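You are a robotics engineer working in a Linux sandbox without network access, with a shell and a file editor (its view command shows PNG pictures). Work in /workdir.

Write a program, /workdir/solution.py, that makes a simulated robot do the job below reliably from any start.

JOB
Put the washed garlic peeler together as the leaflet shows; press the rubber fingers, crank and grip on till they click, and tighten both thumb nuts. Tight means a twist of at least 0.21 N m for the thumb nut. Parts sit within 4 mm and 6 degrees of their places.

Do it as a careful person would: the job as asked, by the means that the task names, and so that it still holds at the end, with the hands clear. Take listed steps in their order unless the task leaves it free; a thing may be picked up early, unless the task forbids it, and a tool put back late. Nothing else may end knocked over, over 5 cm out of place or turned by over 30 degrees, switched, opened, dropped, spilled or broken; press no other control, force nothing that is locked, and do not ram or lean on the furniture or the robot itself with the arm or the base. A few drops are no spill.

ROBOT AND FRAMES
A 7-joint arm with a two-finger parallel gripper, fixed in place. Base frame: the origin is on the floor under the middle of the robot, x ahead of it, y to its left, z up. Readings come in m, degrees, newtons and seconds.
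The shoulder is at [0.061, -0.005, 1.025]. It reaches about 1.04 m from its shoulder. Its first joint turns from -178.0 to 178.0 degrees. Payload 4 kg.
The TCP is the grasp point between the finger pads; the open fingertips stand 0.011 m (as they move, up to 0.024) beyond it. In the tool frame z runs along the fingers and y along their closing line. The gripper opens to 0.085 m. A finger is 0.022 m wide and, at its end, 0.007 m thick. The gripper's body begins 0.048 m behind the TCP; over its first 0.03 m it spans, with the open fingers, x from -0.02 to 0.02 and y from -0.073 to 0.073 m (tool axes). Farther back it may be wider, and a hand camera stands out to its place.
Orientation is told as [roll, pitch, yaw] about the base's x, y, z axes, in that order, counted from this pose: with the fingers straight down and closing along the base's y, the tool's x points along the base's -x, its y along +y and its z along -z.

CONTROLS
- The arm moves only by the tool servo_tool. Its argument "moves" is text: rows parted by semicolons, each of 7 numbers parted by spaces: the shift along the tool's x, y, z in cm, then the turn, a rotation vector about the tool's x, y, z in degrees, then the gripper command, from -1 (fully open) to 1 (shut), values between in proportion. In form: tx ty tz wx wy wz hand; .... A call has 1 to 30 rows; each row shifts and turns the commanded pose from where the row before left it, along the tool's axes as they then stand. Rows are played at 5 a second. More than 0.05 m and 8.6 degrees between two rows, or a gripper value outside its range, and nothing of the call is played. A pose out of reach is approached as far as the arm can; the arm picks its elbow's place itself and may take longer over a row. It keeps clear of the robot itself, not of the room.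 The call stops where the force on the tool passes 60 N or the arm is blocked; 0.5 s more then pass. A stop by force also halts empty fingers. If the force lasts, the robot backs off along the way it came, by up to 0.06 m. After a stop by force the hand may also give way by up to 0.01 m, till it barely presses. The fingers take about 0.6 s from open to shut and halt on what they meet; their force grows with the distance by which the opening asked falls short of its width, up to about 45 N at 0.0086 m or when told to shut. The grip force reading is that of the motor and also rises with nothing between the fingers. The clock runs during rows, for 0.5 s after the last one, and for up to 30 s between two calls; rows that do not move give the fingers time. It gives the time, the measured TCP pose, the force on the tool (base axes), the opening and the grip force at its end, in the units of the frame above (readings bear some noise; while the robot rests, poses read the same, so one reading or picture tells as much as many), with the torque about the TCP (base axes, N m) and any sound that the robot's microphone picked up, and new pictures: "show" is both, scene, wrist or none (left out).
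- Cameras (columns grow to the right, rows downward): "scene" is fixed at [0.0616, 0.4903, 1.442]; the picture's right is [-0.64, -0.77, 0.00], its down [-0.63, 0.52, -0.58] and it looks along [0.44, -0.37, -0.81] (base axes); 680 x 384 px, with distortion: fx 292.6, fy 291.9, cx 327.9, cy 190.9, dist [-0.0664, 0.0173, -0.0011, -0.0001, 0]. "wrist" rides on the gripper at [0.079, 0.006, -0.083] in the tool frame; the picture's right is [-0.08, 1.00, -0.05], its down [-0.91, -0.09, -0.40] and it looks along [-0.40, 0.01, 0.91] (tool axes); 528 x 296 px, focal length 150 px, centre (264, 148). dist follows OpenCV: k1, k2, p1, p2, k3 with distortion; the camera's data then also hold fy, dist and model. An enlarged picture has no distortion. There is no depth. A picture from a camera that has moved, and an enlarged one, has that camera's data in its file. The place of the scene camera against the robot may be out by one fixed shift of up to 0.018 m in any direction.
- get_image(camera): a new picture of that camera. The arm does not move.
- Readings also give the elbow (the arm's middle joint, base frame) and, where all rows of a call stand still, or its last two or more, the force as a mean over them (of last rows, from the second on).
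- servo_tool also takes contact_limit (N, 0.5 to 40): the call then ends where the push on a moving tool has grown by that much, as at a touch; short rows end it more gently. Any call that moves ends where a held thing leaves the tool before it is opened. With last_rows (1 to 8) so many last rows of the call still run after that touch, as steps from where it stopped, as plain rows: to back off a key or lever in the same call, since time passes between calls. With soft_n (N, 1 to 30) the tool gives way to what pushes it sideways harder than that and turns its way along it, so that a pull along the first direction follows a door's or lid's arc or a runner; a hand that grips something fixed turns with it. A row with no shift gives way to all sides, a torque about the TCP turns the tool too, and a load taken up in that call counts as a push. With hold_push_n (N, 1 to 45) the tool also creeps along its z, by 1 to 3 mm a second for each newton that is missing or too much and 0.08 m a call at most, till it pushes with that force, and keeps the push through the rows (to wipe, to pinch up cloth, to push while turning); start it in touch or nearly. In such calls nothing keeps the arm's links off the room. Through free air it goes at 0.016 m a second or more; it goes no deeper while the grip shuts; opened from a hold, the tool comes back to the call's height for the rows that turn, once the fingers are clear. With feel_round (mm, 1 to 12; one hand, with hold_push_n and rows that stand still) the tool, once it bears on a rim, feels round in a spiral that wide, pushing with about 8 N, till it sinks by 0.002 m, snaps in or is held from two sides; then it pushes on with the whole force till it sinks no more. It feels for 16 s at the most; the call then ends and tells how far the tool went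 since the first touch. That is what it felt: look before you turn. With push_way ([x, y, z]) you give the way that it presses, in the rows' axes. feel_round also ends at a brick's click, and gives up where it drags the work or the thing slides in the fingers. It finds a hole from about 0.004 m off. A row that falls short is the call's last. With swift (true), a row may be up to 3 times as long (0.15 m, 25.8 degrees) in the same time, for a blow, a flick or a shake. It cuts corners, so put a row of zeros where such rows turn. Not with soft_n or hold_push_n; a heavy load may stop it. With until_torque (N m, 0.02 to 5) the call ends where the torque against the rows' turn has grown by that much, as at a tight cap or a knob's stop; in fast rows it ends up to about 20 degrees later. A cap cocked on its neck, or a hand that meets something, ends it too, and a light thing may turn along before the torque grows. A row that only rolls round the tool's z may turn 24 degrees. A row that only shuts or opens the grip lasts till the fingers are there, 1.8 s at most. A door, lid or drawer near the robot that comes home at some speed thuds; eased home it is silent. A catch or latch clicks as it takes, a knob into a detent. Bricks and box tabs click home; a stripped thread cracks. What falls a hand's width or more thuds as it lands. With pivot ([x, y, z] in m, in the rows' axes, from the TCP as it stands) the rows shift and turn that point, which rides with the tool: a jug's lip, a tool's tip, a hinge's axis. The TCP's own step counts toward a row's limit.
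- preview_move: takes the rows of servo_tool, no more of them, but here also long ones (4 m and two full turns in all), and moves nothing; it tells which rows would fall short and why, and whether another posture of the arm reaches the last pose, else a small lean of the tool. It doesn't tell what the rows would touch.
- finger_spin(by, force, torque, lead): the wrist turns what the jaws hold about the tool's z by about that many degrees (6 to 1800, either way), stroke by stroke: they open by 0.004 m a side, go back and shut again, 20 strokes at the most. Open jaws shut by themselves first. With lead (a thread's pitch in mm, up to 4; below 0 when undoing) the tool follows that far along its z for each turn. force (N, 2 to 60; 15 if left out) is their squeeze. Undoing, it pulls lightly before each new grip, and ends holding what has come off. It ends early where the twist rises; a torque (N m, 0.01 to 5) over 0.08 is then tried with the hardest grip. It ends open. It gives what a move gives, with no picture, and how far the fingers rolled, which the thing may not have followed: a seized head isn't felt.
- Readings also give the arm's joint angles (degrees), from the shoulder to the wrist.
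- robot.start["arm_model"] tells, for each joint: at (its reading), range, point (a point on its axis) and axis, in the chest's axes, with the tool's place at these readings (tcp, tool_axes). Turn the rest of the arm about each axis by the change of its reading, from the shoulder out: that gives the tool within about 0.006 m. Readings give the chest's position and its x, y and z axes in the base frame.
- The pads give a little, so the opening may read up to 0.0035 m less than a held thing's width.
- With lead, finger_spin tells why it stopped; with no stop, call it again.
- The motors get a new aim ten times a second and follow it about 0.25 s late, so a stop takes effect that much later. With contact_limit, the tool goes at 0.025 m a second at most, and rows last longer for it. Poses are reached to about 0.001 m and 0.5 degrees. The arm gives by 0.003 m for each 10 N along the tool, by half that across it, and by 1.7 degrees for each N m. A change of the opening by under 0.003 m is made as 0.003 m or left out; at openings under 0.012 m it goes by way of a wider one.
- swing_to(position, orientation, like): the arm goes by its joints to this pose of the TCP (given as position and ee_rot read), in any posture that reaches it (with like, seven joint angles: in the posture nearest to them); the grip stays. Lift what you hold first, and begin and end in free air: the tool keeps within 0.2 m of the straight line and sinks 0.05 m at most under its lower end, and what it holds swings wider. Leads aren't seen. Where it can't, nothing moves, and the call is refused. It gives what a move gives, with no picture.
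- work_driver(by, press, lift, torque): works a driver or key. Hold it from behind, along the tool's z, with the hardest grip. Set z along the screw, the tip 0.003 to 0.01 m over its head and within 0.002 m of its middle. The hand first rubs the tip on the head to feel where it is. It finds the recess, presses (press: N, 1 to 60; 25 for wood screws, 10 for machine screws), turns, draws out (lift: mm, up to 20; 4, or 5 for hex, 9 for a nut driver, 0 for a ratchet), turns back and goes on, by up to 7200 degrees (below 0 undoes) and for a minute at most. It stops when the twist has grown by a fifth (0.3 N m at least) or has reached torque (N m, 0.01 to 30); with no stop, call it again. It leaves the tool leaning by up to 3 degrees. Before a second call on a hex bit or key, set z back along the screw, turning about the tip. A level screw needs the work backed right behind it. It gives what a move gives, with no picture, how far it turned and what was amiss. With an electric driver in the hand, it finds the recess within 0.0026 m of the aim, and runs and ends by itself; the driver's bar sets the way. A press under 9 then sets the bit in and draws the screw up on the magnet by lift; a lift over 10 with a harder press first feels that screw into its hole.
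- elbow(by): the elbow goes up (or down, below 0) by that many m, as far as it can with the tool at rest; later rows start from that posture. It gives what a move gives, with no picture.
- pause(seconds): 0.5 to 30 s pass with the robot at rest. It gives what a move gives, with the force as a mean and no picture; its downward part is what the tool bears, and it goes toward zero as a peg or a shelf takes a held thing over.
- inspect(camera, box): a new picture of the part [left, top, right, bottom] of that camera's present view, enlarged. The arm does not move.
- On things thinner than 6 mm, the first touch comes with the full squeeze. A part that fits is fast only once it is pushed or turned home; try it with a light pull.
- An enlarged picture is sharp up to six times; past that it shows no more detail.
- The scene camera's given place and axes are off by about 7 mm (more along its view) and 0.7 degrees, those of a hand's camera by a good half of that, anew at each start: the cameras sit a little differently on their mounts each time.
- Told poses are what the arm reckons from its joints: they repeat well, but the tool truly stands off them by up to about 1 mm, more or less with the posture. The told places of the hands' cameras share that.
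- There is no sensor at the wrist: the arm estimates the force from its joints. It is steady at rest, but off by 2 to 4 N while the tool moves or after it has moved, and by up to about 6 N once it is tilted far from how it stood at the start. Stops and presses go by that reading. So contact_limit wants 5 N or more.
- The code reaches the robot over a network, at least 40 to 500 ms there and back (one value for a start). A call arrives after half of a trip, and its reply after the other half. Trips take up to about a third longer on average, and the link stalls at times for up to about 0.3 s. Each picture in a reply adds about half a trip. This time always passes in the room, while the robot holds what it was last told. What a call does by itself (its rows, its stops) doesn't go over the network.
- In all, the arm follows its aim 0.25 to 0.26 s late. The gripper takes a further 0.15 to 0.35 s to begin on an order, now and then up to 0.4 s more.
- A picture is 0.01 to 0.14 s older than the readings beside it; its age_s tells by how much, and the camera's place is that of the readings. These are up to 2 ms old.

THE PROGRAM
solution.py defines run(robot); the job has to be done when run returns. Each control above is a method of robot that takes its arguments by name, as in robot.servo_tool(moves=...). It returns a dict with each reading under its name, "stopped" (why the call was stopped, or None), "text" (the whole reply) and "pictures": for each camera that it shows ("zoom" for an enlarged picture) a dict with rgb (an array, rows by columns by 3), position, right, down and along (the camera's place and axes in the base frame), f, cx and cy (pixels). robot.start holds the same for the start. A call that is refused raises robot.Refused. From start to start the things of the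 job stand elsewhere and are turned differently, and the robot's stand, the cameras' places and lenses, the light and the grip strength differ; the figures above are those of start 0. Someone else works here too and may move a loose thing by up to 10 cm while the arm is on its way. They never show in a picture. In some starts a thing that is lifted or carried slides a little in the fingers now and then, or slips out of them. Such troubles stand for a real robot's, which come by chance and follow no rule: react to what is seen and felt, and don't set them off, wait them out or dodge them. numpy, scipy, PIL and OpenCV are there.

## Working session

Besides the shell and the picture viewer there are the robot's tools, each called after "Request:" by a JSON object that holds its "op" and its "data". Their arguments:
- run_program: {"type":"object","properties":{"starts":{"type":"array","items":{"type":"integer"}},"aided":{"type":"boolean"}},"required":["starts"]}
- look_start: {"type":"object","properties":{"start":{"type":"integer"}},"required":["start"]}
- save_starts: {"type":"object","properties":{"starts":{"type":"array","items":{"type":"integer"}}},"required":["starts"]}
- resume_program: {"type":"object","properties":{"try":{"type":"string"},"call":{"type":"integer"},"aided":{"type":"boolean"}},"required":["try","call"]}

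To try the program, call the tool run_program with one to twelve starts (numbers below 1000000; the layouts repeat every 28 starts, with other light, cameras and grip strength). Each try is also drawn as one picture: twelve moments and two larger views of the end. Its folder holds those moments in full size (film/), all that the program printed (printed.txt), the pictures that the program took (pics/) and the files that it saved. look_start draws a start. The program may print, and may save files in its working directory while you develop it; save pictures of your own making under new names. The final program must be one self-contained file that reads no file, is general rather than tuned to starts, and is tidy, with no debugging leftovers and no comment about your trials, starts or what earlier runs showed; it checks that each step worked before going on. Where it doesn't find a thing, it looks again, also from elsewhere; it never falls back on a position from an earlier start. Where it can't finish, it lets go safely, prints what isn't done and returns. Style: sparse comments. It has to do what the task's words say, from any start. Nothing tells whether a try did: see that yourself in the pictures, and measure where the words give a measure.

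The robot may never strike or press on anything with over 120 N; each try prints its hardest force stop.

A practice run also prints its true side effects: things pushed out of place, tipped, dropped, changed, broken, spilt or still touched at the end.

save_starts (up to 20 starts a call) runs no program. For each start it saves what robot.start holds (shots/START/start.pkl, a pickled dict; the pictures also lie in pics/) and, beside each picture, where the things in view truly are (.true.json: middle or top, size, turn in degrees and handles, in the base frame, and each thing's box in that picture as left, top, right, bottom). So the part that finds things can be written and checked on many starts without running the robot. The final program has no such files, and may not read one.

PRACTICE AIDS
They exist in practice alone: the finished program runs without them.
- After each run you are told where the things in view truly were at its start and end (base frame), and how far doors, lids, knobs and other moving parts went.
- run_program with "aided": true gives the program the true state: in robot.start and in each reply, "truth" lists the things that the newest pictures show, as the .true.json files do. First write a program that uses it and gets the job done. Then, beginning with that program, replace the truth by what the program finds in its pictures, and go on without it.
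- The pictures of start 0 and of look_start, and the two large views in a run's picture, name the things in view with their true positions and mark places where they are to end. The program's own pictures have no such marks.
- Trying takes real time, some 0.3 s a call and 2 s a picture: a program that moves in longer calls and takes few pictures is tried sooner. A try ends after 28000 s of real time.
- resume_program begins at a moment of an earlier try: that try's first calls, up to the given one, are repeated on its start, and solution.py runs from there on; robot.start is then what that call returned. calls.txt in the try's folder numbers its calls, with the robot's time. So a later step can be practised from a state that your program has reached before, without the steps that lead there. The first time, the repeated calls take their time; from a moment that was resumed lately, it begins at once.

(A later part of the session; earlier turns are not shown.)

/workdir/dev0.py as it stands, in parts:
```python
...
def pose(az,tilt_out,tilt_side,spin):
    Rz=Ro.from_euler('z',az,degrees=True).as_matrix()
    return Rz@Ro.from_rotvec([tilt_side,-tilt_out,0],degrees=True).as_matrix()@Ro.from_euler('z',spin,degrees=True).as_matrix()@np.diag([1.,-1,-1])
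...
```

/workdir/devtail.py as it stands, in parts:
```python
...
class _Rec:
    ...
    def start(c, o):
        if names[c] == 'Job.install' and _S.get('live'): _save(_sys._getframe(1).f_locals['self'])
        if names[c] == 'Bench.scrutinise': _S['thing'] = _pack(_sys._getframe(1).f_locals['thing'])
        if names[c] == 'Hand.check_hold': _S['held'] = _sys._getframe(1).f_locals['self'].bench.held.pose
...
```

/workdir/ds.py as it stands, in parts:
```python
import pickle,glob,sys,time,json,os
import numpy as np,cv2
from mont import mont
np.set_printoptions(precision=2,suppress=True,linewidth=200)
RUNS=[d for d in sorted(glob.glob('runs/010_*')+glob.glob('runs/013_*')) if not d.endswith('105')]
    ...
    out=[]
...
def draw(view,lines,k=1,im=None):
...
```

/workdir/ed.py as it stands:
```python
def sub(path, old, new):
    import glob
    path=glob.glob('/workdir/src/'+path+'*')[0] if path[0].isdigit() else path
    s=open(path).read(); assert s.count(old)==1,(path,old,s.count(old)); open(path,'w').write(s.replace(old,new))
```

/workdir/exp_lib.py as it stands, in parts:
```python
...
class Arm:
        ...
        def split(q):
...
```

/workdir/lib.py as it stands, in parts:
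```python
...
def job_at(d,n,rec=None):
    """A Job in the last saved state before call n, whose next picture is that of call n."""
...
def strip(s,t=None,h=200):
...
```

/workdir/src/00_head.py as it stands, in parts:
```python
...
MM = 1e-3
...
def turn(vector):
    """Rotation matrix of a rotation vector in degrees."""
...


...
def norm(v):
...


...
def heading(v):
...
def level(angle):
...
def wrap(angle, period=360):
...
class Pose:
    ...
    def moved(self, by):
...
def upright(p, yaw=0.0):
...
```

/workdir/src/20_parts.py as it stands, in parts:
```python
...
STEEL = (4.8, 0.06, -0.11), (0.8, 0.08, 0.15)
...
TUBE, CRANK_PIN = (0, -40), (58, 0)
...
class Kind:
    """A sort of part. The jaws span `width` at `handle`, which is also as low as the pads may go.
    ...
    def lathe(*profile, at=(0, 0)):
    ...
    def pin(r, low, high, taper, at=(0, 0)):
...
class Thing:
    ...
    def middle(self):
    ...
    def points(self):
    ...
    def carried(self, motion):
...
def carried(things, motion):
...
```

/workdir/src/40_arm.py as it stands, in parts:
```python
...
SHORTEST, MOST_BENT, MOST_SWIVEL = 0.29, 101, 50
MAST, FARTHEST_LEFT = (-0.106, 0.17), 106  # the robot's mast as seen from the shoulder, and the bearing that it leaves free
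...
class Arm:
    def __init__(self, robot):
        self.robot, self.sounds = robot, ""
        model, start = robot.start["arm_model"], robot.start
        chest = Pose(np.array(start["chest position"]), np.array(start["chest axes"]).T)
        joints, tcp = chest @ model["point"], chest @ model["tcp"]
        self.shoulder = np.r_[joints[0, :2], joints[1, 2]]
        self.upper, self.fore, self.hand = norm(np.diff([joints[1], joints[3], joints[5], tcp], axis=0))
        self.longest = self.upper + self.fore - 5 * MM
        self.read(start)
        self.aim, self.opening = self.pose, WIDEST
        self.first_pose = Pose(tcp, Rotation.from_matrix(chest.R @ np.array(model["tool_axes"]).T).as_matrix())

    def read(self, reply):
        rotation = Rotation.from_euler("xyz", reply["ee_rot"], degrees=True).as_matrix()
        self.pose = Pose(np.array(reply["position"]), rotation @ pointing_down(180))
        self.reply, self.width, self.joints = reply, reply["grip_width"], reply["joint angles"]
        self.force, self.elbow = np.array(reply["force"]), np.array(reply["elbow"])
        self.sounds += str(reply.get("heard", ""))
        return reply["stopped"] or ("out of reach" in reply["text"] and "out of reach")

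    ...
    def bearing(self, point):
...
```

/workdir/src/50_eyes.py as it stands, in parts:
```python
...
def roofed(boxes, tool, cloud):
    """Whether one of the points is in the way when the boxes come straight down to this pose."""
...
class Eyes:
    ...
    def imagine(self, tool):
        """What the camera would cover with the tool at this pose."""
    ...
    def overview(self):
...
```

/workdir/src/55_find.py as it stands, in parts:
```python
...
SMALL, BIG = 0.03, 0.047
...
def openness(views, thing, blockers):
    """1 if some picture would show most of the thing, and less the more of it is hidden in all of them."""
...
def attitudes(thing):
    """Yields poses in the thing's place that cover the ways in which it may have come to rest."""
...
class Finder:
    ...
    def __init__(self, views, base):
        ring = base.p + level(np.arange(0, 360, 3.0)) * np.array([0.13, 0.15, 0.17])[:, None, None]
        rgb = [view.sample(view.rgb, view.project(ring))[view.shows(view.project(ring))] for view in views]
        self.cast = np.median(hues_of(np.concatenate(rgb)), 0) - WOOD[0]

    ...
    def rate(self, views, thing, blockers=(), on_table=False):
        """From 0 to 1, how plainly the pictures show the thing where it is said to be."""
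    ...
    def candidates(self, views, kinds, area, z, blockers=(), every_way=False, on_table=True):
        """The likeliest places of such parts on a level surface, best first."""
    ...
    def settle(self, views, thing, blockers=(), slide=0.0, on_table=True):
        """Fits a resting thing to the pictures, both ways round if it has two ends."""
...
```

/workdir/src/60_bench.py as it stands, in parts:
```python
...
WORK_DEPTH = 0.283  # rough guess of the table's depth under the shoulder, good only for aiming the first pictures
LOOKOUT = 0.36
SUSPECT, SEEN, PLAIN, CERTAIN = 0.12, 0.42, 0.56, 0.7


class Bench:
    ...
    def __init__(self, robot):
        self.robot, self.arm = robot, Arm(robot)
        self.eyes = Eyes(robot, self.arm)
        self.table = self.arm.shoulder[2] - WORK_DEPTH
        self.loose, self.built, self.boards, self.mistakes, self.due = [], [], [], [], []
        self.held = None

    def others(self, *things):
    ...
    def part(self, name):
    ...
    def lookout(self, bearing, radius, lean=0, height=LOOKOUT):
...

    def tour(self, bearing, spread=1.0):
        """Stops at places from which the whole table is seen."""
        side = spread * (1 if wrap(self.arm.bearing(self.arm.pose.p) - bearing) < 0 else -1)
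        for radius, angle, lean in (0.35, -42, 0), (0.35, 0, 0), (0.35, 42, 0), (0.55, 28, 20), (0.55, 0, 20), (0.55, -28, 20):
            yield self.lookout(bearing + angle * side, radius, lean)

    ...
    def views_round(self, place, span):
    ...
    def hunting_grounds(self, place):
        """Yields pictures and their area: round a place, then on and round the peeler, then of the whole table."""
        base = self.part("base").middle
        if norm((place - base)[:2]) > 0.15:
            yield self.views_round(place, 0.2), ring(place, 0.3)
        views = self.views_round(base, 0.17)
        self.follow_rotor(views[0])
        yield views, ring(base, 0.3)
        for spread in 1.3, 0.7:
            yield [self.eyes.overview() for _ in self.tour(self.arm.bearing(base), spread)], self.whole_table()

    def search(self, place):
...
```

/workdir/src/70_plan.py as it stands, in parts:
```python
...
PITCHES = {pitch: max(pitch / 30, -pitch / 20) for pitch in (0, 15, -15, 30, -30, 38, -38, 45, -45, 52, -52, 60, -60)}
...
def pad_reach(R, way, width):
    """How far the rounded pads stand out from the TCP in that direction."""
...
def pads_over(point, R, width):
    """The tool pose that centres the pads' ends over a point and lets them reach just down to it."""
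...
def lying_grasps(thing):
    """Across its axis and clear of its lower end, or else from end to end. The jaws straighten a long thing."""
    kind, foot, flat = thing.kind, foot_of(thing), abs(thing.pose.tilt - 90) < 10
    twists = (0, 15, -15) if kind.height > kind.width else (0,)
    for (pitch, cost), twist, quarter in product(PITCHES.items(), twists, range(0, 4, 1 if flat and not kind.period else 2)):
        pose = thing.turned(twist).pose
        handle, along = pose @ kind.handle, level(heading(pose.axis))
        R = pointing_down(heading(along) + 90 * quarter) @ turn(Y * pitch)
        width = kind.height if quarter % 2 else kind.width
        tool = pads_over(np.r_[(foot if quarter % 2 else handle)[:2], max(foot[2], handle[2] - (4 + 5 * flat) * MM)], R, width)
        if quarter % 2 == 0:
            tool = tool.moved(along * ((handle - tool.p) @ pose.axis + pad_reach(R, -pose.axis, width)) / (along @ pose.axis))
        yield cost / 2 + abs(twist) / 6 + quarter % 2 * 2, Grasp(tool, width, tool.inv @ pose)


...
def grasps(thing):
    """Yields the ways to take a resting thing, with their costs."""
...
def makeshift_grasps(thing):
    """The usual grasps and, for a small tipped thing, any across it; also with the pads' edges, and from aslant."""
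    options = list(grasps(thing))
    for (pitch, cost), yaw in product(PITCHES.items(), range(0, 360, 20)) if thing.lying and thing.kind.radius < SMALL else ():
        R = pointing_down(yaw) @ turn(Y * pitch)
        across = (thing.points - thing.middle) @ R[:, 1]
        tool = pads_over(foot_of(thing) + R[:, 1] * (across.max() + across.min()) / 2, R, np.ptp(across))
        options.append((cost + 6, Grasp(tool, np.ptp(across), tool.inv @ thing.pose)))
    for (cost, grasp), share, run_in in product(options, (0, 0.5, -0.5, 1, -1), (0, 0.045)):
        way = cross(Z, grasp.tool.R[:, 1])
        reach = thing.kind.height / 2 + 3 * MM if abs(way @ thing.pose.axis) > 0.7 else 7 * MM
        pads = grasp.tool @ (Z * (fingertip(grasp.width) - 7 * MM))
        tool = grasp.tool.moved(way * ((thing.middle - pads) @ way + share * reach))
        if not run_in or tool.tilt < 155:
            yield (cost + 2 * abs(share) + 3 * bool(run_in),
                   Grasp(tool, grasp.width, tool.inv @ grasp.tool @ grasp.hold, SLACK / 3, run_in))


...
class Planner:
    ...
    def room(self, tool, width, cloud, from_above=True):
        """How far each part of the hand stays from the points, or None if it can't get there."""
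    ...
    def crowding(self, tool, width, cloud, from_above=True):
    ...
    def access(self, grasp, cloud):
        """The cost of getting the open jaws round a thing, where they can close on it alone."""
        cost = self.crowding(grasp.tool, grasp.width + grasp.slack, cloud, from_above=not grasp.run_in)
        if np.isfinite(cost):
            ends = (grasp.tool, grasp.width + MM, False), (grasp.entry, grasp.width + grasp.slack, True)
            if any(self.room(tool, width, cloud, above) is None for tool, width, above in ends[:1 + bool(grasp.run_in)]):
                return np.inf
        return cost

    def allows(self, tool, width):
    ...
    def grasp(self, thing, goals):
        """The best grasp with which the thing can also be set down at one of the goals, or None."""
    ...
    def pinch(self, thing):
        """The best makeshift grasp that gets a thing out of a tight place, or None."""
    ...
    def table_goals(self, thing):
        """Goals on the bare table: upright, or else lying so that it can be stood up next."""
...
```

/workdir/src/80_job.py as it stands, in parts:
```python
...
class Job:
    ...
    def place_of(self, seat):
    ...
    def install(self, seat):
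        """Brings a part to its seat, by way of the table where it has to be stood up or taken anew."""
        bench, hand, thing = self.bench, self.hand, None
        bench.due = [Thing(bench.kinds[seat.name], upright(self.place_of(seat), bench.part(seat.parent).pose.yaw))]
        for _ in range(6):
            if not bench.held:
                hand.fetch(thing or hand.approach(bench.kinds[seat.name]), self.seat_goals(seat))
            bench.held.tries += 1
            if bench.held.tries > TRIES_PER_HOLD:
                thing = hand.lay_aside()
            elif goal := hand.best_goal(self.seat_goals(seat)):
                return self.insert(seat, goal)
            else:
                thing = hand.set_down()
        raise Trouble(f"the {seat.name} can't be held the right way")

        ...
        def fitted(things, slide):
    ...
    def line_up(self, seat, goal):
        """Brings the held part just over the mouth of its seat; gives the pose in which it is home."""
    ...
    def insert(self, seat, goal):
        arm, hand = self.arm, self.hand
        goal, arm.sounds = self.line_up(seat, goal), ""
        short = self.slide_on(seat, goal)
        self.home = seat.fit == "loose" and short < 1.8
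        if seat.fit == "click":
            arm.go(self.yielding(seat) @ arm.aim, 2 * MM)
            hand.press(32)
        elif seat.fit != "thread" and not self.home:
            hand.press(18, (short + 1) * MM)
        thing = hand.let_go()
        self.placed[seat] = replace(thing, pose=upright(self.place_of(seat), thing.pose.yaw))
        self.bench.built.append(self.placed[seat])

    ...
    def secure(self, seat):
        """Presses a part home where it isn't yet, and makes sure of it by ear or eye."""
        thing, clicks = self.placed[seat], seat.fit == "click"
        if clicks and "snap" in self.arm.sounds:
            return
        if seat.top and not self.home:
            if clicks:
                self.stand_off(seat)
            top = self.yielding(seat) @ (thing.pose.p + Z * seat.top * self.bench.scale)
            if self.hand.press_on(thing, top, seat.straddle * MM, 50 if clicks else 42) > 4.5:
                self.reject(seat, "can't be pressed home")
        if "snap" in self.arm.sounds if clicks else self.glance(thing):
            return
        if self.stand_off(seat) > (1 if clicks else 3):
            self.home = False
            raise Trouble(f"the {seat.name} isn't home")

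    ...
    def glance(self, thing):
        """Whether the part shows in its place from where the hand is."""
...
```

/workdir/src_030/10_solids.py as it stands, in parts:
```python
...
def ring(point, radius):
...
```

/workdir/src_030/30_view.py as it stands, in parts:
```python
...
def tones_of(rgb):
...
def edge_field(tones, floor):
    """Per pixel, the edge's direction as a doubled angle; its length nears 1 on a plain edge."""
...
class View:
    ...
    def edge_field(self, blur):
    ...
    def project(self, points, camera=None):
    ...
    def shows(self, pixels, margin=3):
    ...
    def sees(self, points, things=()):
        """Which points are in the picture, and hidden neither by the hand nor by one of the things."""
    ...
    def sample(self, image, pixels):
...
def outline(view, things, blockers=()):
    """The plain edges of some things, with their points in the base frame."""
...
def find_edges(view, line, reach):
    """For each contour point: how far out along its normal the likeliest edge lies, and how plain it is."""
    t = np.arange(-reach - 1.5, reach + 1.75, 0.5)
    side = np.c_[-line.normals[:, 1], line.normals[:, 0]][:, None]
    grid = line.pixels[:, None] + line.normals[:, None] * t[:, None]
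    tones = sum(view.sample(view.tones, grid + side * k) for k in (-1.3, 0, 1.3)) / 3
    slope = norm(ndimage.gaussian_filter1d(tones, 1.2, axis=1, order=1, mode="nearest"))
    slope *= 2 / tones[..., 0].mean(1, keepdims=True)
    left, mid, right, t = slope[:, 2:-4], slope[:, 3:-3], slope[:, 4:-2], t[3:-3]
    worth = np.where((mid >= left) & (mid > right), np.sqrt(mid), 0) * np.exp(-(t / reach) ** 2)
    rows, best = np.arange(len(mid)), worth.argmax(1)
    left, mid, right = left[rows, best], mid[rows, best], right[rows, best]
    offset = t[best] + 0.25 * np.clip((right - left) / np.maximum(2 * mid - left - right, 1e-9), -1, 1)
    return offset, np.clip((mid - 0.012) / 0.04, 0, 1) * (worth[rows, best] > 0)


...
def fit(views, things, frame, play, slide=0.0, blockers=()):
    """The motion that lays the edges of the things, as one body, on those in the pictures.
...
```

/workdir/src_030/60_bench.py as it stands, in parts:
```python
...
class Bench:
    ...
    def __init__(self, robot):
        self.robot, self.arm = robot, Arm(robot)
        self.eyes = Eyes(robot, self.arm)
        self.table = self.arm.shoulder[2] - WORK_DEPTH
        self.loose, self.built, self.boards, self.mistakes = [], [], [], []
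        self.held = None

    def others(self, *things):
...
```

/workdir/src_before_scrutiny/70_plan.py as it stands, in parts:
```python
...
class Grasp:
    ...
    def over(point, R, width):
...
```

```bash
cd /workdir && python - <<'EOF'
from ed import sub
sub('60','''            self.lookout(heading(offset), np.clip(norm(offset), 0.31, 0.72), 18 * (radius > 0.45), 0.21)
''','''            nearest = np.interp(heading(offset), (FARTHEST_LEFT - 25, FARTHEST_LEFT), (0.31, 0.44))
            self.lookout(heading(offset), np.clip(norm(offset), nearest, 0.72), 18 * (radius > 0.45), 0.21)
''')
import glob,re,collections
C=collections.Counter();F=collections.Counter();N=collections.Counter();P=collections.Counter();M=collections.defaultdict(list)
for f in sorted(glob.glob('runs/029_*/log.txt')+glob.glob('runs/03[12]_*/log.txt')):
    feel=po=0;snap=0;last=''
    for l in open(f):
        if 'TROUBLE' in l and 'left the tool' not in l: C[re.sub(r'\d+','',l.split('TROUBLE')[1].strip())[:70]]+=1
        feel+='feel_round' in l; po+=' press_on ' in l; snap+='snap' in l
        if ' measure ' in l: last=l
        m=re.search(r' mount (\w+)',l)
        if m:
            N[m[1]]+=1;F[m[1]]+=feel>0;P[m[1]]+=po>0
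            if m[1] in('finger','crank','grip') and not snap: print('no snap',f[5:17],l[:40].strip(),last[17:].strip())
            feel=po=snap=0
for k,v in C.most_common(): print(v,k)
for k in N: print(k,N[k],'feel',F[k],'press_on',P[k])
EOF
awk 'length>120 {print FILENAME": "FNR": "length}' src/*.py | wc -l;  awk 'length>120 {print FILENAME":"FNR": "$0}' src/*.py; python -m pyflakes --version 2>&1 | head -1
```

```text
9 the jaws don't get down round the pan
7 the stopper isn't found
6 the finger isn't seen in its place
6 the finger isn't where it was seen
4 the nut doesn't go on
3 the grip isn't where it was seen
3 the finger doesn't go on
2 the arm was stopped on its way: out of reach
2 the jaws didn't get the finger
2 the arm was stopped on its way: stopped in row : the arm was blocked (
1 the collar isn't where it was seen
1 the lid isn't where it was seen
1 the crank isn't where it was seen
1 the nut isn't seen in its place
1 the jaws don't get down round the crank
1 the pan isn't where it was seen
1 the jaws don't get down round the rotor
1 the stopper isn't where it was seen
pan 33 feel 0 press_on 1
collar 33 feel 0 press_on 0
rotor 33 feel 0 press_on 0
finger 197 feel 1 press_on 0
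drum 32 feel 0 press_on 0
lid 32 feel 0 press_on 0
bush 32 feel 1 press_on 32
stopper 31 feel 0 press_on 31
nut 62 feel 20 press_on 0
crank 31 feel 0 press_on 4
grip 31 feel 0 press_on 0
31
src/20_parts.py:66:         Kind("pan", STEEL, [lathe((4.55, 0), (66.5, 0), (66.5, 22), (64.3, 22), (64.3, 3), (9, 3), (9, 12), (4.55, 12))],
src/20_parts.py:74:         Kind("finger", BLUE, [lathe((0, 10), (3.5, 10), (3.5, 1), (4.8, 0), (7.9, 0), (7.9, 11.4), (7.45, 13), (7.45, 26.6), (5, 30), (0, 30))],
src/20_parts.py:83:         Kind("stopper", RED, [lathe((0, 0), (12.5, 0), (13.5, 1.5), (13.5, 11.7), (17, 11.7), (17, 22), (15, 24), (0, 24))],
src/20_parts.py:89:                               lathe((0, 0), (11, 0), (11, 6.4), (0, 6.4), at=CRANK_PIN), pin(3.75, 6.4, 17.2, 1, CRANK_PIN)],
src/40_arm.py:5: MAST, FARTHEST_LEFT = (-0.106, 0.17), 106  # the robot's mast as seen from the shoulder, and the bearing that it leaves free
src/40_arm.py:91:         """With the elbow as high as the mast lets it be: the span to the wrist, its bend and roll, the elbow's swivel."""
src/40_arm.py:107:         return max(awkward, swivel / MOST_SWIVEL, (span - self.longest + 0.055) / 0.055, (SHORTEST + 0.045 - span) / 0.045,
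src/50_eyes.py:103:                 line = line[line.outer & (along > -30 * MM) & ((abs(across) < view.width / 2 + 2 * MM) | (along > -9 * MM))]
src/55_find.py:120:         masks = [np.kron(view.sees(cells[::4, ::4].reshape(-1, 3) + Z * 0.01, blockers).reshape(cells[::4, ::4].shape[:2]),
src/55_find.py:129:                 layers += (mask * shown)[..., None] * np.dstack([edge_field(tones_of(rgb), 0.035), like * (1 - wood ** 2), wood])
src/55_find.py:166:             result = start.carried(fit(views, [start], upright(start.middle), [15, 15, 25, 20, 20, 20], slide, blockers))
src/55_find.py:168:             return replace(result, score=self.rate(views, result, blockers) * openness(views, result, blockers) - sunk / 0.025)
src/55_find.py:174:             jolt = Pose(rough.middle + chance.normal(size=3) * MM, turn(chance.normal(size=3) * 0.2 / rough.kind.radius))
src/55_find.py:175:             found[k % 4] = max(rough, fitted(rough.carried(jolt @ upright(-rough.middle)), 6 * MM), key=lambda t: t.score)
src/60_bench.py:76:         for radius, angle, lean in (0.35, -42, 0), (0.35, 0, 0), (0.35, 42, 0), (0.55, 28, 20), (0.55, 0, 20), (0.55, -28, 20):
src/60_bench.py:127:         """Yields what may be missing parts on that area of the table, on the decks or on their seat; the likeliest first."""
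src/60_bench.py:129:             taken = self.loose + [t for t in self.built if t.kind.radius < SMALL and t.middle[2] > thing.points[:, 2].min()]
src/60_bench.py:138:         found += [self.finder.settle(views, t, others, 4 * MM, on_table=False) for t in self.due if decks and t.kind in missing]
src/60_bench.py:160:         self.forget_moved(views, [thing for thing in self.loose if norm(thing.middle - place) < 0.17 + thing.kind.radius])
src/60_bench.py:227:         found = self.finder.candidates(self.views_round(base.middle, 0.22), [base.kind], ring(base.middle, 0.3), self.table)[0]
src/70_plan.py:44:     for (pitch, cost), twist, quarter in product(PITCHES.items(), twists, range(0, 4, 1 if flat and not kind.period else 2)):
src/70_plan.py:49:         tool = pads_over(np.r_[(foot if quarter % 2 else handle)[:2], max(foot[2], handle[2] - (4 + 5 * flat) * MM)], R, width)
src/70_plan.py:51:             tool = tool.moved(along * ((handle - tool.p) @ pose.axis + pad_reach(R, -pose.axis, width)) / (along @ pose.axis))
src/70_plan.py:56:     """From all round, leaning as the thing does. An overturned crank is taken by its ends, so that it can be rolled over."""
src/70_plan.py:61:     width, yaws = (np.ptp(kind.points[:, 0]), (90, 270)) if overturned and kind.period else (kind.width, range(0, 360, 15))
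src/70_plan.py:81:     for (pitch, cost), yaw in product(PITCHES.items(), range(0, 360, 20)) if thing.lying and thing.kind.radius < SMALL else ():
src/70_plan.py:120:         return None if room.min() < 1.2 * MM or from_above and roofed(boxes + [-0.6 * MM, 0.6 * MM], tool, cloud) else room
src/70_plan.py:136:             if any(self.room(tool, width, cloud, above) is None for tool, width, above in ends[:1 + bool(grasp.run_in)]):
src/80_job.py:76:             grasp = planner.grasp(thing, goals) or planner.grasp(thing, planner.table_goals(thing)) or planner.pinch(thing)
src/80_job.py:176:         while "snap" not in arm.sounds and arm.force[2] < force and start.p[2] - arm.pose.p[2] < farthest and way[2] > -0.05:
src/80_job.py:314:             return self.eyes.imagine(q).sees(points[::1 + len(points) // 200], [bench.held.carried(q)]).mean() - norm(shift)
python3.13: No module named pyflakes
```

```bash
cd /workdir && grep -c "TROUBLE the finger isn't seen in its place\|TROUBLE the finger doesn't go on" runs/029_*/log.txt runs/03[12]_*/log.txt | grep -v ":0"; grep -H "TROUBLE the grip isn't where" runs/029_*/log.txt runs/03[12]_*/log.txt | cut -c1-100; for f in runs/029_*/log.txt runs/03[12]_*/log.txt; do grep -A400 "mount stopper" $f | grep -B4 feel_round | grep -E "feel_round|sight" | sed -E 's/.*feel_round.: ([0-9]).*first touch: (\[[^]]*\]).*/\1 \2/' | tr '\n' ' ' | sed "s|^|${f:5:12} |"; echo; done | grep "\[" | cut -c1-200
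```

```text
runs/029_start193/log.txt:9
runs/029_start190/log.txt: 691 1331.7 p161 TROUBLE the grip isn't where it was seen
runs/029_start196/log.txt: 778 1606.9 p193 TROUBLE the grip isn't where it was seen
runs/029_start199/log.txt: 649 1200.2 p150 TROUBLE the grip isn't where it was seen
029_start190 4 [-0.0005, -0.0003, -0.0069] 4 [-0.0011, -0.0001, -0.0073] 
029_start192 4 [-0.0013, 0.0003, -0.0068] 
029_start196 4 [-0.0011, 0.0, -0.0084] 4 [-0.0004, -0.0006, -0.0077] 
029_start197 4 [-0.0006, 0.0001, -0.0073] 4 [-0.0002, 0.0, -0.0008] 
029_start199 4 [-0.0012, -0.0009, -0.0085] 
029_start200 4 [-0.001, -0.0003, -0.0089] 
031_start214 4 [-0.0007, 0.0002, -0.0085] 
031_start215 4 [-0.0006, -0.0002, -0.0079] 
031_start218 4 [0.0034, -0.0034, -0.0052] 4 [0.0031, -0.0072, -0.0166] 4 [-0.0004, -0.0142, -0.0161] 4 [0.0045, -0.0076, -0.0159] 4 [0.0066, -0.0064, -0.0158] 4 [-0.0032, 0.0018, -0.0084] 
031_start219 4 [-0.0003, 0.0002, -0.0075] 
031_start220 4 [-0.0008, 0.0005, -0.0062] 
032_start223 4 [-0.0007, -0.0003, -0.0062] 
032_start224 4 [-0.0011, -0.0002, -0.0082] 
032_start225 4 [0.0, -0.0001, -0.0014] 
032_start228 4 [-0.0005, 0.0003, -0.0083] 
032_start231 4 [-0.0008, 0.0, -0.0055] 
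032_start232 4 [-0.0005, -0.0004, -0.0058] 
```

```bash
cd /workdir && export OMP_NUM_THREADS=1; python - <<'EOF'
import glob,re,collections,numpy as np
np.set_printoptions(precision=2,suppress=True)
M=collections.defaultdict(list)
for f in sorted(glob.glob('runs/029_*/log.txt')+glob.glob('runs/03[12]_*/log.txt')):
    up=0
    for l in open(f):
        if ' examine ' in l: up='tilt0 ' in l
        m=re.search(r'check_hold (\w+) change \[(.*?)\] \[(.*?)\]',l)
        if m and up: M[m[1]].append([float(x) for x in (m[2]+' '+m[3]).split()])
for k,v in M.items(): print(k,len(v),np.median(v,0),np.std(v,0))
EOF
cat > /tmp/s.py <<'EOF'
import sys; sys.path.insert(0,'/workdir')
from lib import *
out=[]
for st,n in (218,609),(218,684),(218,786):
    d='runs/031_start%d'%st;job=job_at(d,n);b=job.bench;v=b.eyes.overview();k=b.kinds['nut']
    t=Thing(k,upright(np.r_[v.tool.p[:2],b.table]))
    im=draw(v,[outline(v,[t])]);out.append(cv2.resize(np.uint8(np.clip(np.float32(im)*2.2,0,255)),(528,400)))
cv2.imwrite('v/m.png',np.hstack(out))
EOF
python /tmp/s.py
```

```text
pan 37 [-0.1  0.  -0.1  0.  -0.1  0. ] [0.68 0.05 0.37 0.11 0.2  0.  ]
collar 38 [-0.05  0.   -0.1   0.   -0.1   0.  ] [0.44 0.03 0.31 0.07 0.21 0.  ]
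rotor 42 [-0.3  0.  -0.1  0.  -0.2  0. ] [0.64 0.14 0.33 0.12 0.16 0.45]
finger 214 [-0.2  0.   0.1  0.  -1.1  0. ] [0.48 0.15 0.06 0.02 0.38 0.  ]
drum 34 [-0.4  0.2  0.   0.  -0.2  0. ] [0.44 0.37 0.4  0.32 0.25 0.  ]
lid 35 [ 0.   0.  -0.2  0.  -0.3  0. ] [0.58 0.2  0.44 0.11 0.57 0.28]
bush 49 [-0.3  0.  -0.2  0.  -0.3  0. ] [0.46 0.06 0.32 0.18 0.76 0.  ]
stopper 41 [-0.3  0.   0.1  0.  -0.4  0. ] [0.47 0.06 0.39 0.09 0.42 0.  ]
nut 95 [-0.5  0.   0.2  0.  -0.6  0. ] [0.5  0.05 0.18 0.06 0.36 0.  ]
crank 49 [-0.4  0.  -0.1  0.  -0.1  0. ] [0.66 0.09 0.24 0.08 0.72 0.62]
grip 34 [-0.1   0.   -0.15  0.   -0.4   0.  ] [0.43 0.08 0.42 0.14 0.51 0.  ]
```

View /workdir/v/m.png

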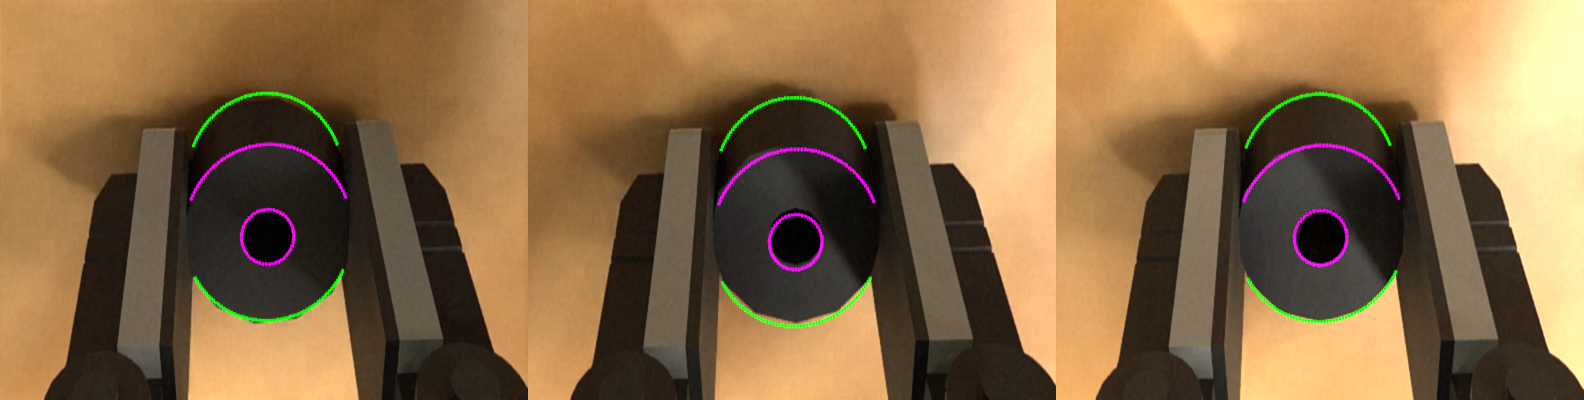

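```bash
cd /workdir && rm -rf src_032 && cp -r src src_032 && python - <<'EOF'
from ed import sub
import re,glob
sub('20','''        Kind("pan", STEEL, [lathe((4.55, 0), (66.5, 0), (66.5, 22), (64.3, 22), (64.3, 3), (9, 3), (9, 12), (4.55, 12))],
''','''        Kind("pan", STEEL, [lathe((4.55, 0), (66.5, 0), (66.5, 22), (64.3, 22), (64.3, 3), (9, 3), (9, 12),
                                  (4.55, 12))],
''')
sub('20','''(7.9, 0), (7.9, 11.4), (7.45, 13), (7.45, 26.6), (5, 30), (0, 30))],
''','''(7.9, 0), (7.9, 11.4), (7.45, 13),
                                    (7.45, 26.6), (5, 30), (0, 30))],
''')
sub('20','''(17, 11.7), (17, 22), (15, 24), (0, 24))],
''','''(17, 11.7), (17, 22),
                                    (15, 24), (0, 24))],
''')
sub('20','''(0, 6.4), at=CRANK_PIN), pin(3.75''','''(0, 6.4), at=CRANK_PIN),
                              pin(3.75''')
sub('40','''MAST, FARTHEST_LEFT = (-0.106, 0.17), 106  # the robot's mast as seen from the shoulder, and the bearing that it leaves free
''','''MAST = (-0.106, 0.17)  # the robot's own mast, from the shoulder
FARTHEST_LEFT = 106  # the bearing up to which the mast leaves the arm free
''')
sub('40','''"""With the elbow as high as the mast lets it be: the span to the wrist, its bend and roll, the elbow's swivel."""''',
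'''"""The span to the wrist, its bend and roll, and the elbow's swivel, with the elbow as high as it can be."""''')
sub('40','''        return max(awkward, swivel / MOST_SWIVEL, (span - self.longest + 0.055) / 0.055, (SHORTEST + 0.045 - span) / 0.045,
                   (bend - MOST_BENT + 15) / 15, (0.26 - norm(wrist)) / 0.08, (0.18 - norm(wrist - MAST)) / 0.07)
''','''        return max(awkward, swivel / MOST_SWIVEL, (bend - MOST_BENT + 15) / 15,
                   (span - self.longest + 0.055) / 0.055, (SHORTEST + 0.045 - span) / 0.045,
                   (0.26 - norm(wrist)) / 0.08, (0.18 - norm(wrist - MAST)) / 0.07)
''')
sub('50','''                line = line[line.outer & (along > -30 * MM) & ((abs(across) < view.width / 2 + 2 * MM) | (along > -9 * MM))]
''','''                inner_face = (along > -30 * MM) & (abs(across) < view.width / 2 + 2 * MM)
                line = line[line.outer & (inner_face | (along > -9 * MM))]
''')
sub('55','''        masks = [np.kron(view.sees(cells[::4, ::4].reshape(-1, 3) + Z * 0.01, blockers).reshape(cells[::4, ::4].shape[:2]),
''','''        probes = cells[::4, ::4] + Z * 0.01
        masks = [np.kron(view.sees(probes.reshape(-1, 3), blockers).reshape(probes.shape[:2]),
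''')
sub('55','''                layers += (mask * shown)[..., None] * np.dstack([edge_field(tones_of(rgb), 0.035), like * (1 - wood ** 2), wood])
''','''                signs = np.dstack([edge_field(tones_of(rgb), 0.035), like * (1 - wood ** 2), wood])
                layers += (mask * shown)[..., None] * signs
''')
sub('55','''            result = start.carried(fit(views, [start], upright(start.middle), [15, 15, 25, 20, 20, 20], slide, blockers))
            sunk = max(0, table - 2 * MM - result.points[:, 2].min())
            return replace(result, score=self.rate(views, result, blockers) * openness(views, result, blockers) - sunk / 0.025)

        found = sorted((fitted(replace(thing, pose=pose), 0.02) for pose in attitudes(thing)), key=lambda t: -t.score)
        chance = np.random.default_rng(0)
        for k in range(24):
            rough = found[k % 4]
            jolt = Pose(rough.middle + chance.normal(size=3) * MM, turn(chance.normal(size=3) * 0.2 / rough.kind.radius))
            found[k % 4] = max(rough, fitted(rough.carried(jolt @ upright(-rough.middle)), 6 * MM), key=lambda t: t.score)
''','''            result = start.carried(fit(views, [start], upright(start.middle), play, slide, blockers))
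            sunk = max(0, table - 2 * MM - result.points[:, 2].min())
            result.score = self.rate(views, result, blockers) * openness(views, result, blockers) - sunk / 0.025
            return result

        play, chance = [15, 15, 25, 20, 20, 20], np.random.default_rng(0)
        found = sorted((fitted(replace(thing, pose=pose), 0.02) for pose in attitudes(thing)), key=lambda t: -t.score)
        for k in range(24):
            rough, (shift, spin) = found[k % 4], chance.normal(size=(2, 3))
            jolt = Pose(rough.middle + shift * MM, turn(spin * 0.2 / rough.kind.radius)) @ upright(-rough.middle)
            found[k % 4] = max(rough, fitted(rough.carried(jolt), 6 * MM), key=lambda t: t.score)
''')
sub('55','''        ring = base.p + level(np.arange(0, 360, 3.0)) * np.array([0.13, 0.15, 0.17])[:, None, None]
        rgb = [view.sample(view.rgb, view.project(ring))[view.shows(view.project(ring))] for view in views]
''','''        around = base.p + level(np.arange(0, 360, 3.0)) * np.array([0.13, 0.15, 0.17])[:, None, None]
        rgb = [view.sample(view.rgb, view.project(around))[view.shows(view.project(around))] for view in views]
''')
sub('30','''    grid = line.pixels[:, None] + line.normals[:, None] * t[:, None]
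    tones = sum(view.sample(view.tones, grid + side * k)''','''    probes = line.pixels[:, None] + line.normals[:, None] * t[:, None]
    tones = sum(view.sample(view.tones, probes + side * k)''')
sub('60','''    def tour(self, bearing, spread=1.0):
        """Stops at places from which the whole table is seen."""
        side = spread * (1 if wrap(self.arm.bearing(self.arm.pose.p) - bearing) < 0 else -1)
        for radius, angle, lean in (0.35, -42, 0), (0.35, 0, 0), (0.35, 42, 0), (0.55, 28, 20), (0.55, 0, 20), (0.55, -28, 20):
''','''    def tour(self, bearing, breadth=1.0):
        """Stops at places from which the whole table is seen."""
        side = breadth * (1 if wrap(self.arm.bearing(self.arm.pose.p) - bearing) < 0 else -1)
        for radius, angle, lean in TOUR:
''')
sub('60','''LOOKOUT = 0.36
''','''LOOKOUT = 0.36
TOUR = (0.35, -42, 0), (0.35, 0, 0), (0.35, 42, 0), (0.55, 28, 20), (0.55, 0, 20), (0.55, -28, 20)
''')
sub('60','''        for spread in 1.3, 0.7:
            yield [self.eyes.overview() for _ in self.tour(self.arm.bearing(base), spread)]''','''        for breadth in 1.3, 0.7:
            yield [self.eyes.overview() for _ in self.tour(self.arm.bearing(base), breadth)]''')
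sub('60','''"""Yields what may be missing parts on that area of the table, on the decks or on their seat; the likeliest first."""''',
'''"""Yields what may be missing parts, likeliest first: on that area of the table, on decks, or on their seat."""''')
sub('60','''            taken = self.loose + [t for t in self.built if t.kind.radius < SMALL and t.middle[2] > thing.points[:, 2].min()]
''','''            bottom = thing.points[:, 2].min()
            taken = self.loose + [t for t in self.built if t.kind.radius < SMALL and t.middle[2] > bottom]
''')
sub('60','''        found += [self.finder.settle(views, t, others, 4 * MM, on_table=False) for t in self.due if decks and t.kind in missing]
        for thing in found if decks else ():
            thing.score *= thing.score > least and openness(views, thing, others) ** 2
''','''        if decks and self.due and self.due.kind in missing:
            found.append(self.finder.settle(views, self.due, others, 4 * MM, on_table=False))
        if decks:
            found = [replace(t, score=t.score * openness(views, t, others) ** 2) for t in found if t.score > least]
''')
sub('60','''        self.loose, self.built, self.boards, self.mistakes, self.due = [], [], [], [], []
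        self.held = None
''','''        self.loose, self.built, self.boards, self.mistakes = [], [], [], []
        self.held, self.due = None, None
''')
sub('80','''bench.due = [Thing(bench.kinds[seat.name], upright(self.place_of(seat), bench.part(seat.parent).pose.yaw))]''','''bench.due = Thing(bench.kinds[seat.name], upright(self.place_of(seat), bench.part(seat.parent).pose.yaw))''')
sub('60','''[thing for thing in self.loose if norm(thing.middle - place) < 0.17 + thing.kind.radius])''','''[t for t in self.loose if norm(t.middle - place) < 0.17 + t.kind.radius])''')
sub('60','''        found = self.finder.candidates(self.views_round(base.middle, 0.22), [base.kind], ring(base.middle, 0.3), self.table)[0]
''','''        views = self.views_round(base.middle, 0.22)
        found = self.finder.candidates(views, [base.kind], ring(base.middle, 0.3), self.table)[0]
''')
sub('70','''    for (pitch, cost), twist, quarter in product(PITCHES.items(), twists, range(0, 4, 1 if flat and not kind.period else 2)):
''','''    quarters = (0, 1, 2, 3) if flat and not kind.period else (0, 2)
    for (pitch, cost), twist, quarter in product(PITCHES.items(), twists, quarters):
''')
sub('70','''        width = kind.height if quarter % 2 else kind.width
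        tool = pads_over(np.r_[(foot if quarter % 2 else handle)[:2], max(foot[2], handle[2] - (4 + 5 * flat) * MM)], R, width)
        if quarter % 2 == 0:
            tool = tool.moved(along * ((handle - tool.p) @ pose.axis + pad_reach(R, -pose.axis, width)) / (along @ pose.axis))
''','''        point, width = (foot, kind.height) if quarter % 2 else (handle, kind.width)
        tool = pads_over(np.r_[point[:2], max(foot[2], handle[2] - (9 if flat else 4) * MM)], R, width)
        if quarter % 2 == 0:
            overhang = (handle - tool.p) @ pose.axis + pad_reach(R, -pose.axis, width)
            tool = tool.moved(along * overhang / (along @ pose.axis))
''')
sub('70','''An overturned crank is taken by its ends, so that it can be rolled over."""''','''An overturned crank is taken by its ends, to be rolled over."""''')
sub('70','''    options = list(grasps(thing))
    for (pitch, cost), yaw in product(PITCHES.items(), range(0, 360, 20)) if thing.lying and thing.kind.radius < SMALL else ():
''','''    options, yaws = list(grasps(thing)), range(0, 360, 20) if thing.lying and thing.kind.radius < SMALL else ()
    for (pitch, cost), yaw in product(PITCHES.items(), yaws):
''')
sub('70','''        return None if room.min() < 1.2 * MM or from_above and roofed(boxes + [-0.6 * MM, 0.6 * MM], tool, cloud) else room
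''','''        if room.min() < 1.2 * MM or from_above and roofed(boxes + [-0.6 * MM, 0.6 * MM], tool, cloud):
            return None
        return room
''')
sub('70','''        cost = self.crowding(grasp.tool, grasp.width + grasp.slack, cloud, from_above=not grasp.run_in)
        if np.isfinite(cost):
            ends = (grasp.tool, grasp.width + MM, False), (grasp.entry, grasp.width + grasp.slack, True)
            if any(self.room(tool, width, cloud, above) is None for tool, width, above in ends[:1 + bool(grasp.run_in)]):
                return np.inf
        return cost
''','''        opening = grasp.width + grasp.slack
        cost = self.crowding(grasp.tool, opening, cloud, from_above=not grasp.run_in)
        if np.isinf(cost) or self.room(grasp.tool, grasp.width + MM, cloud, from_above=False) is None:
            return np.inf
        return np.inf if grasp.run_in and self.room(grasp.entry, opening, cloud) is None else cost
''')
sub('80','''            grasp = planner.grasp(thing, goals) or planner.grasp(thing, planner.table_goals(thing)) or planner.pinch(thing)
''','''            grasp = (planner.grasp(thing, goals) or planner.grasp(thing, planner.table_goals(thing))
                     or planner.pinch(thing))
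''')
sub('80','''        while "snap" not in arm.sounds and arm.force[2] < force and start.p[2] - arm.pose.p[2] < farthest and way[2] > -0.05:
''','''        while not arm.clicked and arm.force[2] < force and start.p[2] - arm.pose.p[2] < farthest and way[2] > -0.05:
''')
sub('80','''goal, arm.sounds = self.line_up(seat, goal), ""''','''goal, arm.clicked = self.line_up(seat, goal), False''')
sub('80','''if clicks and "snap" in self.arm.sounds:''','''if clicks and self.arm.clicked:''')
sub('80','''if "snap" in self.arm.sounds if clicks else self.glance(thing):''','''if self.arm.clicked if clicks else self.glance(thing):''')
sub('40','''self.robot, self.sounds = robot, ""''','''self.robot, self.clicked = robot, False''')
sub('40','''self.sounds += str(reply.get("heard", ""))''','''self.clicked |= "snap" in str(reply.get("heard"))''')
sub('80','''            return self.eyes.imagine(q).sees(points[::1 + len(points) // 200], [bench.held.carried(q)]).mean() - norm(shift)
''','''            seen = self.eyes.imagine(q).sees(points[::1 + len(points) // 200], [bench.held.carried(q)])
            return seen.mean() - norm(shift)
''')
for f in 'src/40_arm.py','src/80_job.py':
    s=open(f).read(); s=re.sub(r'(?<![\w.])line\(','path(',s); open(f,'w').write(s)
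for f in sorted(glob.glob('src/*.py')):
    s=open(f).read().rstrip('\n')+'\n'+('\n\n' if '80_' not in f else ''); open(f,'w').write(s)
EOF
grep -n "sounds" src/*.py devtail.py; grep -c "points\[:, 2\]\.m" src/*.py; awk 'length>120 {print FILENAME":"FNR": "$0}' src/*.py
```

```text
src/00_head.py:0
src/10_solids.py:0
src/20_parts.py:0
src/30_view.py:0
src/40_arm.py:0
src/50_eyes.py:0
src/55_find.py:2
src/60_bench.py:3
src/70_plan.py:1
src/80_job.py:5
src/70_plan.py:63:     width, yaws = (np.ptp(kind.points[:, 0]), (90, 270)) if overturned and kind.period else (kind.width, range(0, 360, 15))
```

```bash
cd /workdir && wc -l src/* && cat build.sh && awk 'length>120{print FILENAME": "FNR": "$0}' src/*.py
```

```text
   110 src/00_head.py
   120 src/10_solids.py
   138 src/20_parts.py
   206 src/30_view.py
   178 src/40_arm.py
   153 src/50_eyes.py
   220 src/55_find.py
   265 src/60_bench.py
   210 src/70_plan.py
   532 src/80_job.py
  2132 total
#!/bin/sh
# ./build.sh [final]
cd /workdir; cat src/[0-9]*.py > solution.py; [ "$1" = final ] || cat devtail.py >> solution.py
python -m py_compile solution.py && mkdir -p hist && cp solution.py hist/$(date +%d_%H%M%S).py
src/70_plan.py: 63:     width, yaws = (np.ptp(kind.points[:, 0]), (90, 270)) if overturned and kind.period else (kind.width, range(0, 360, 15))
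```

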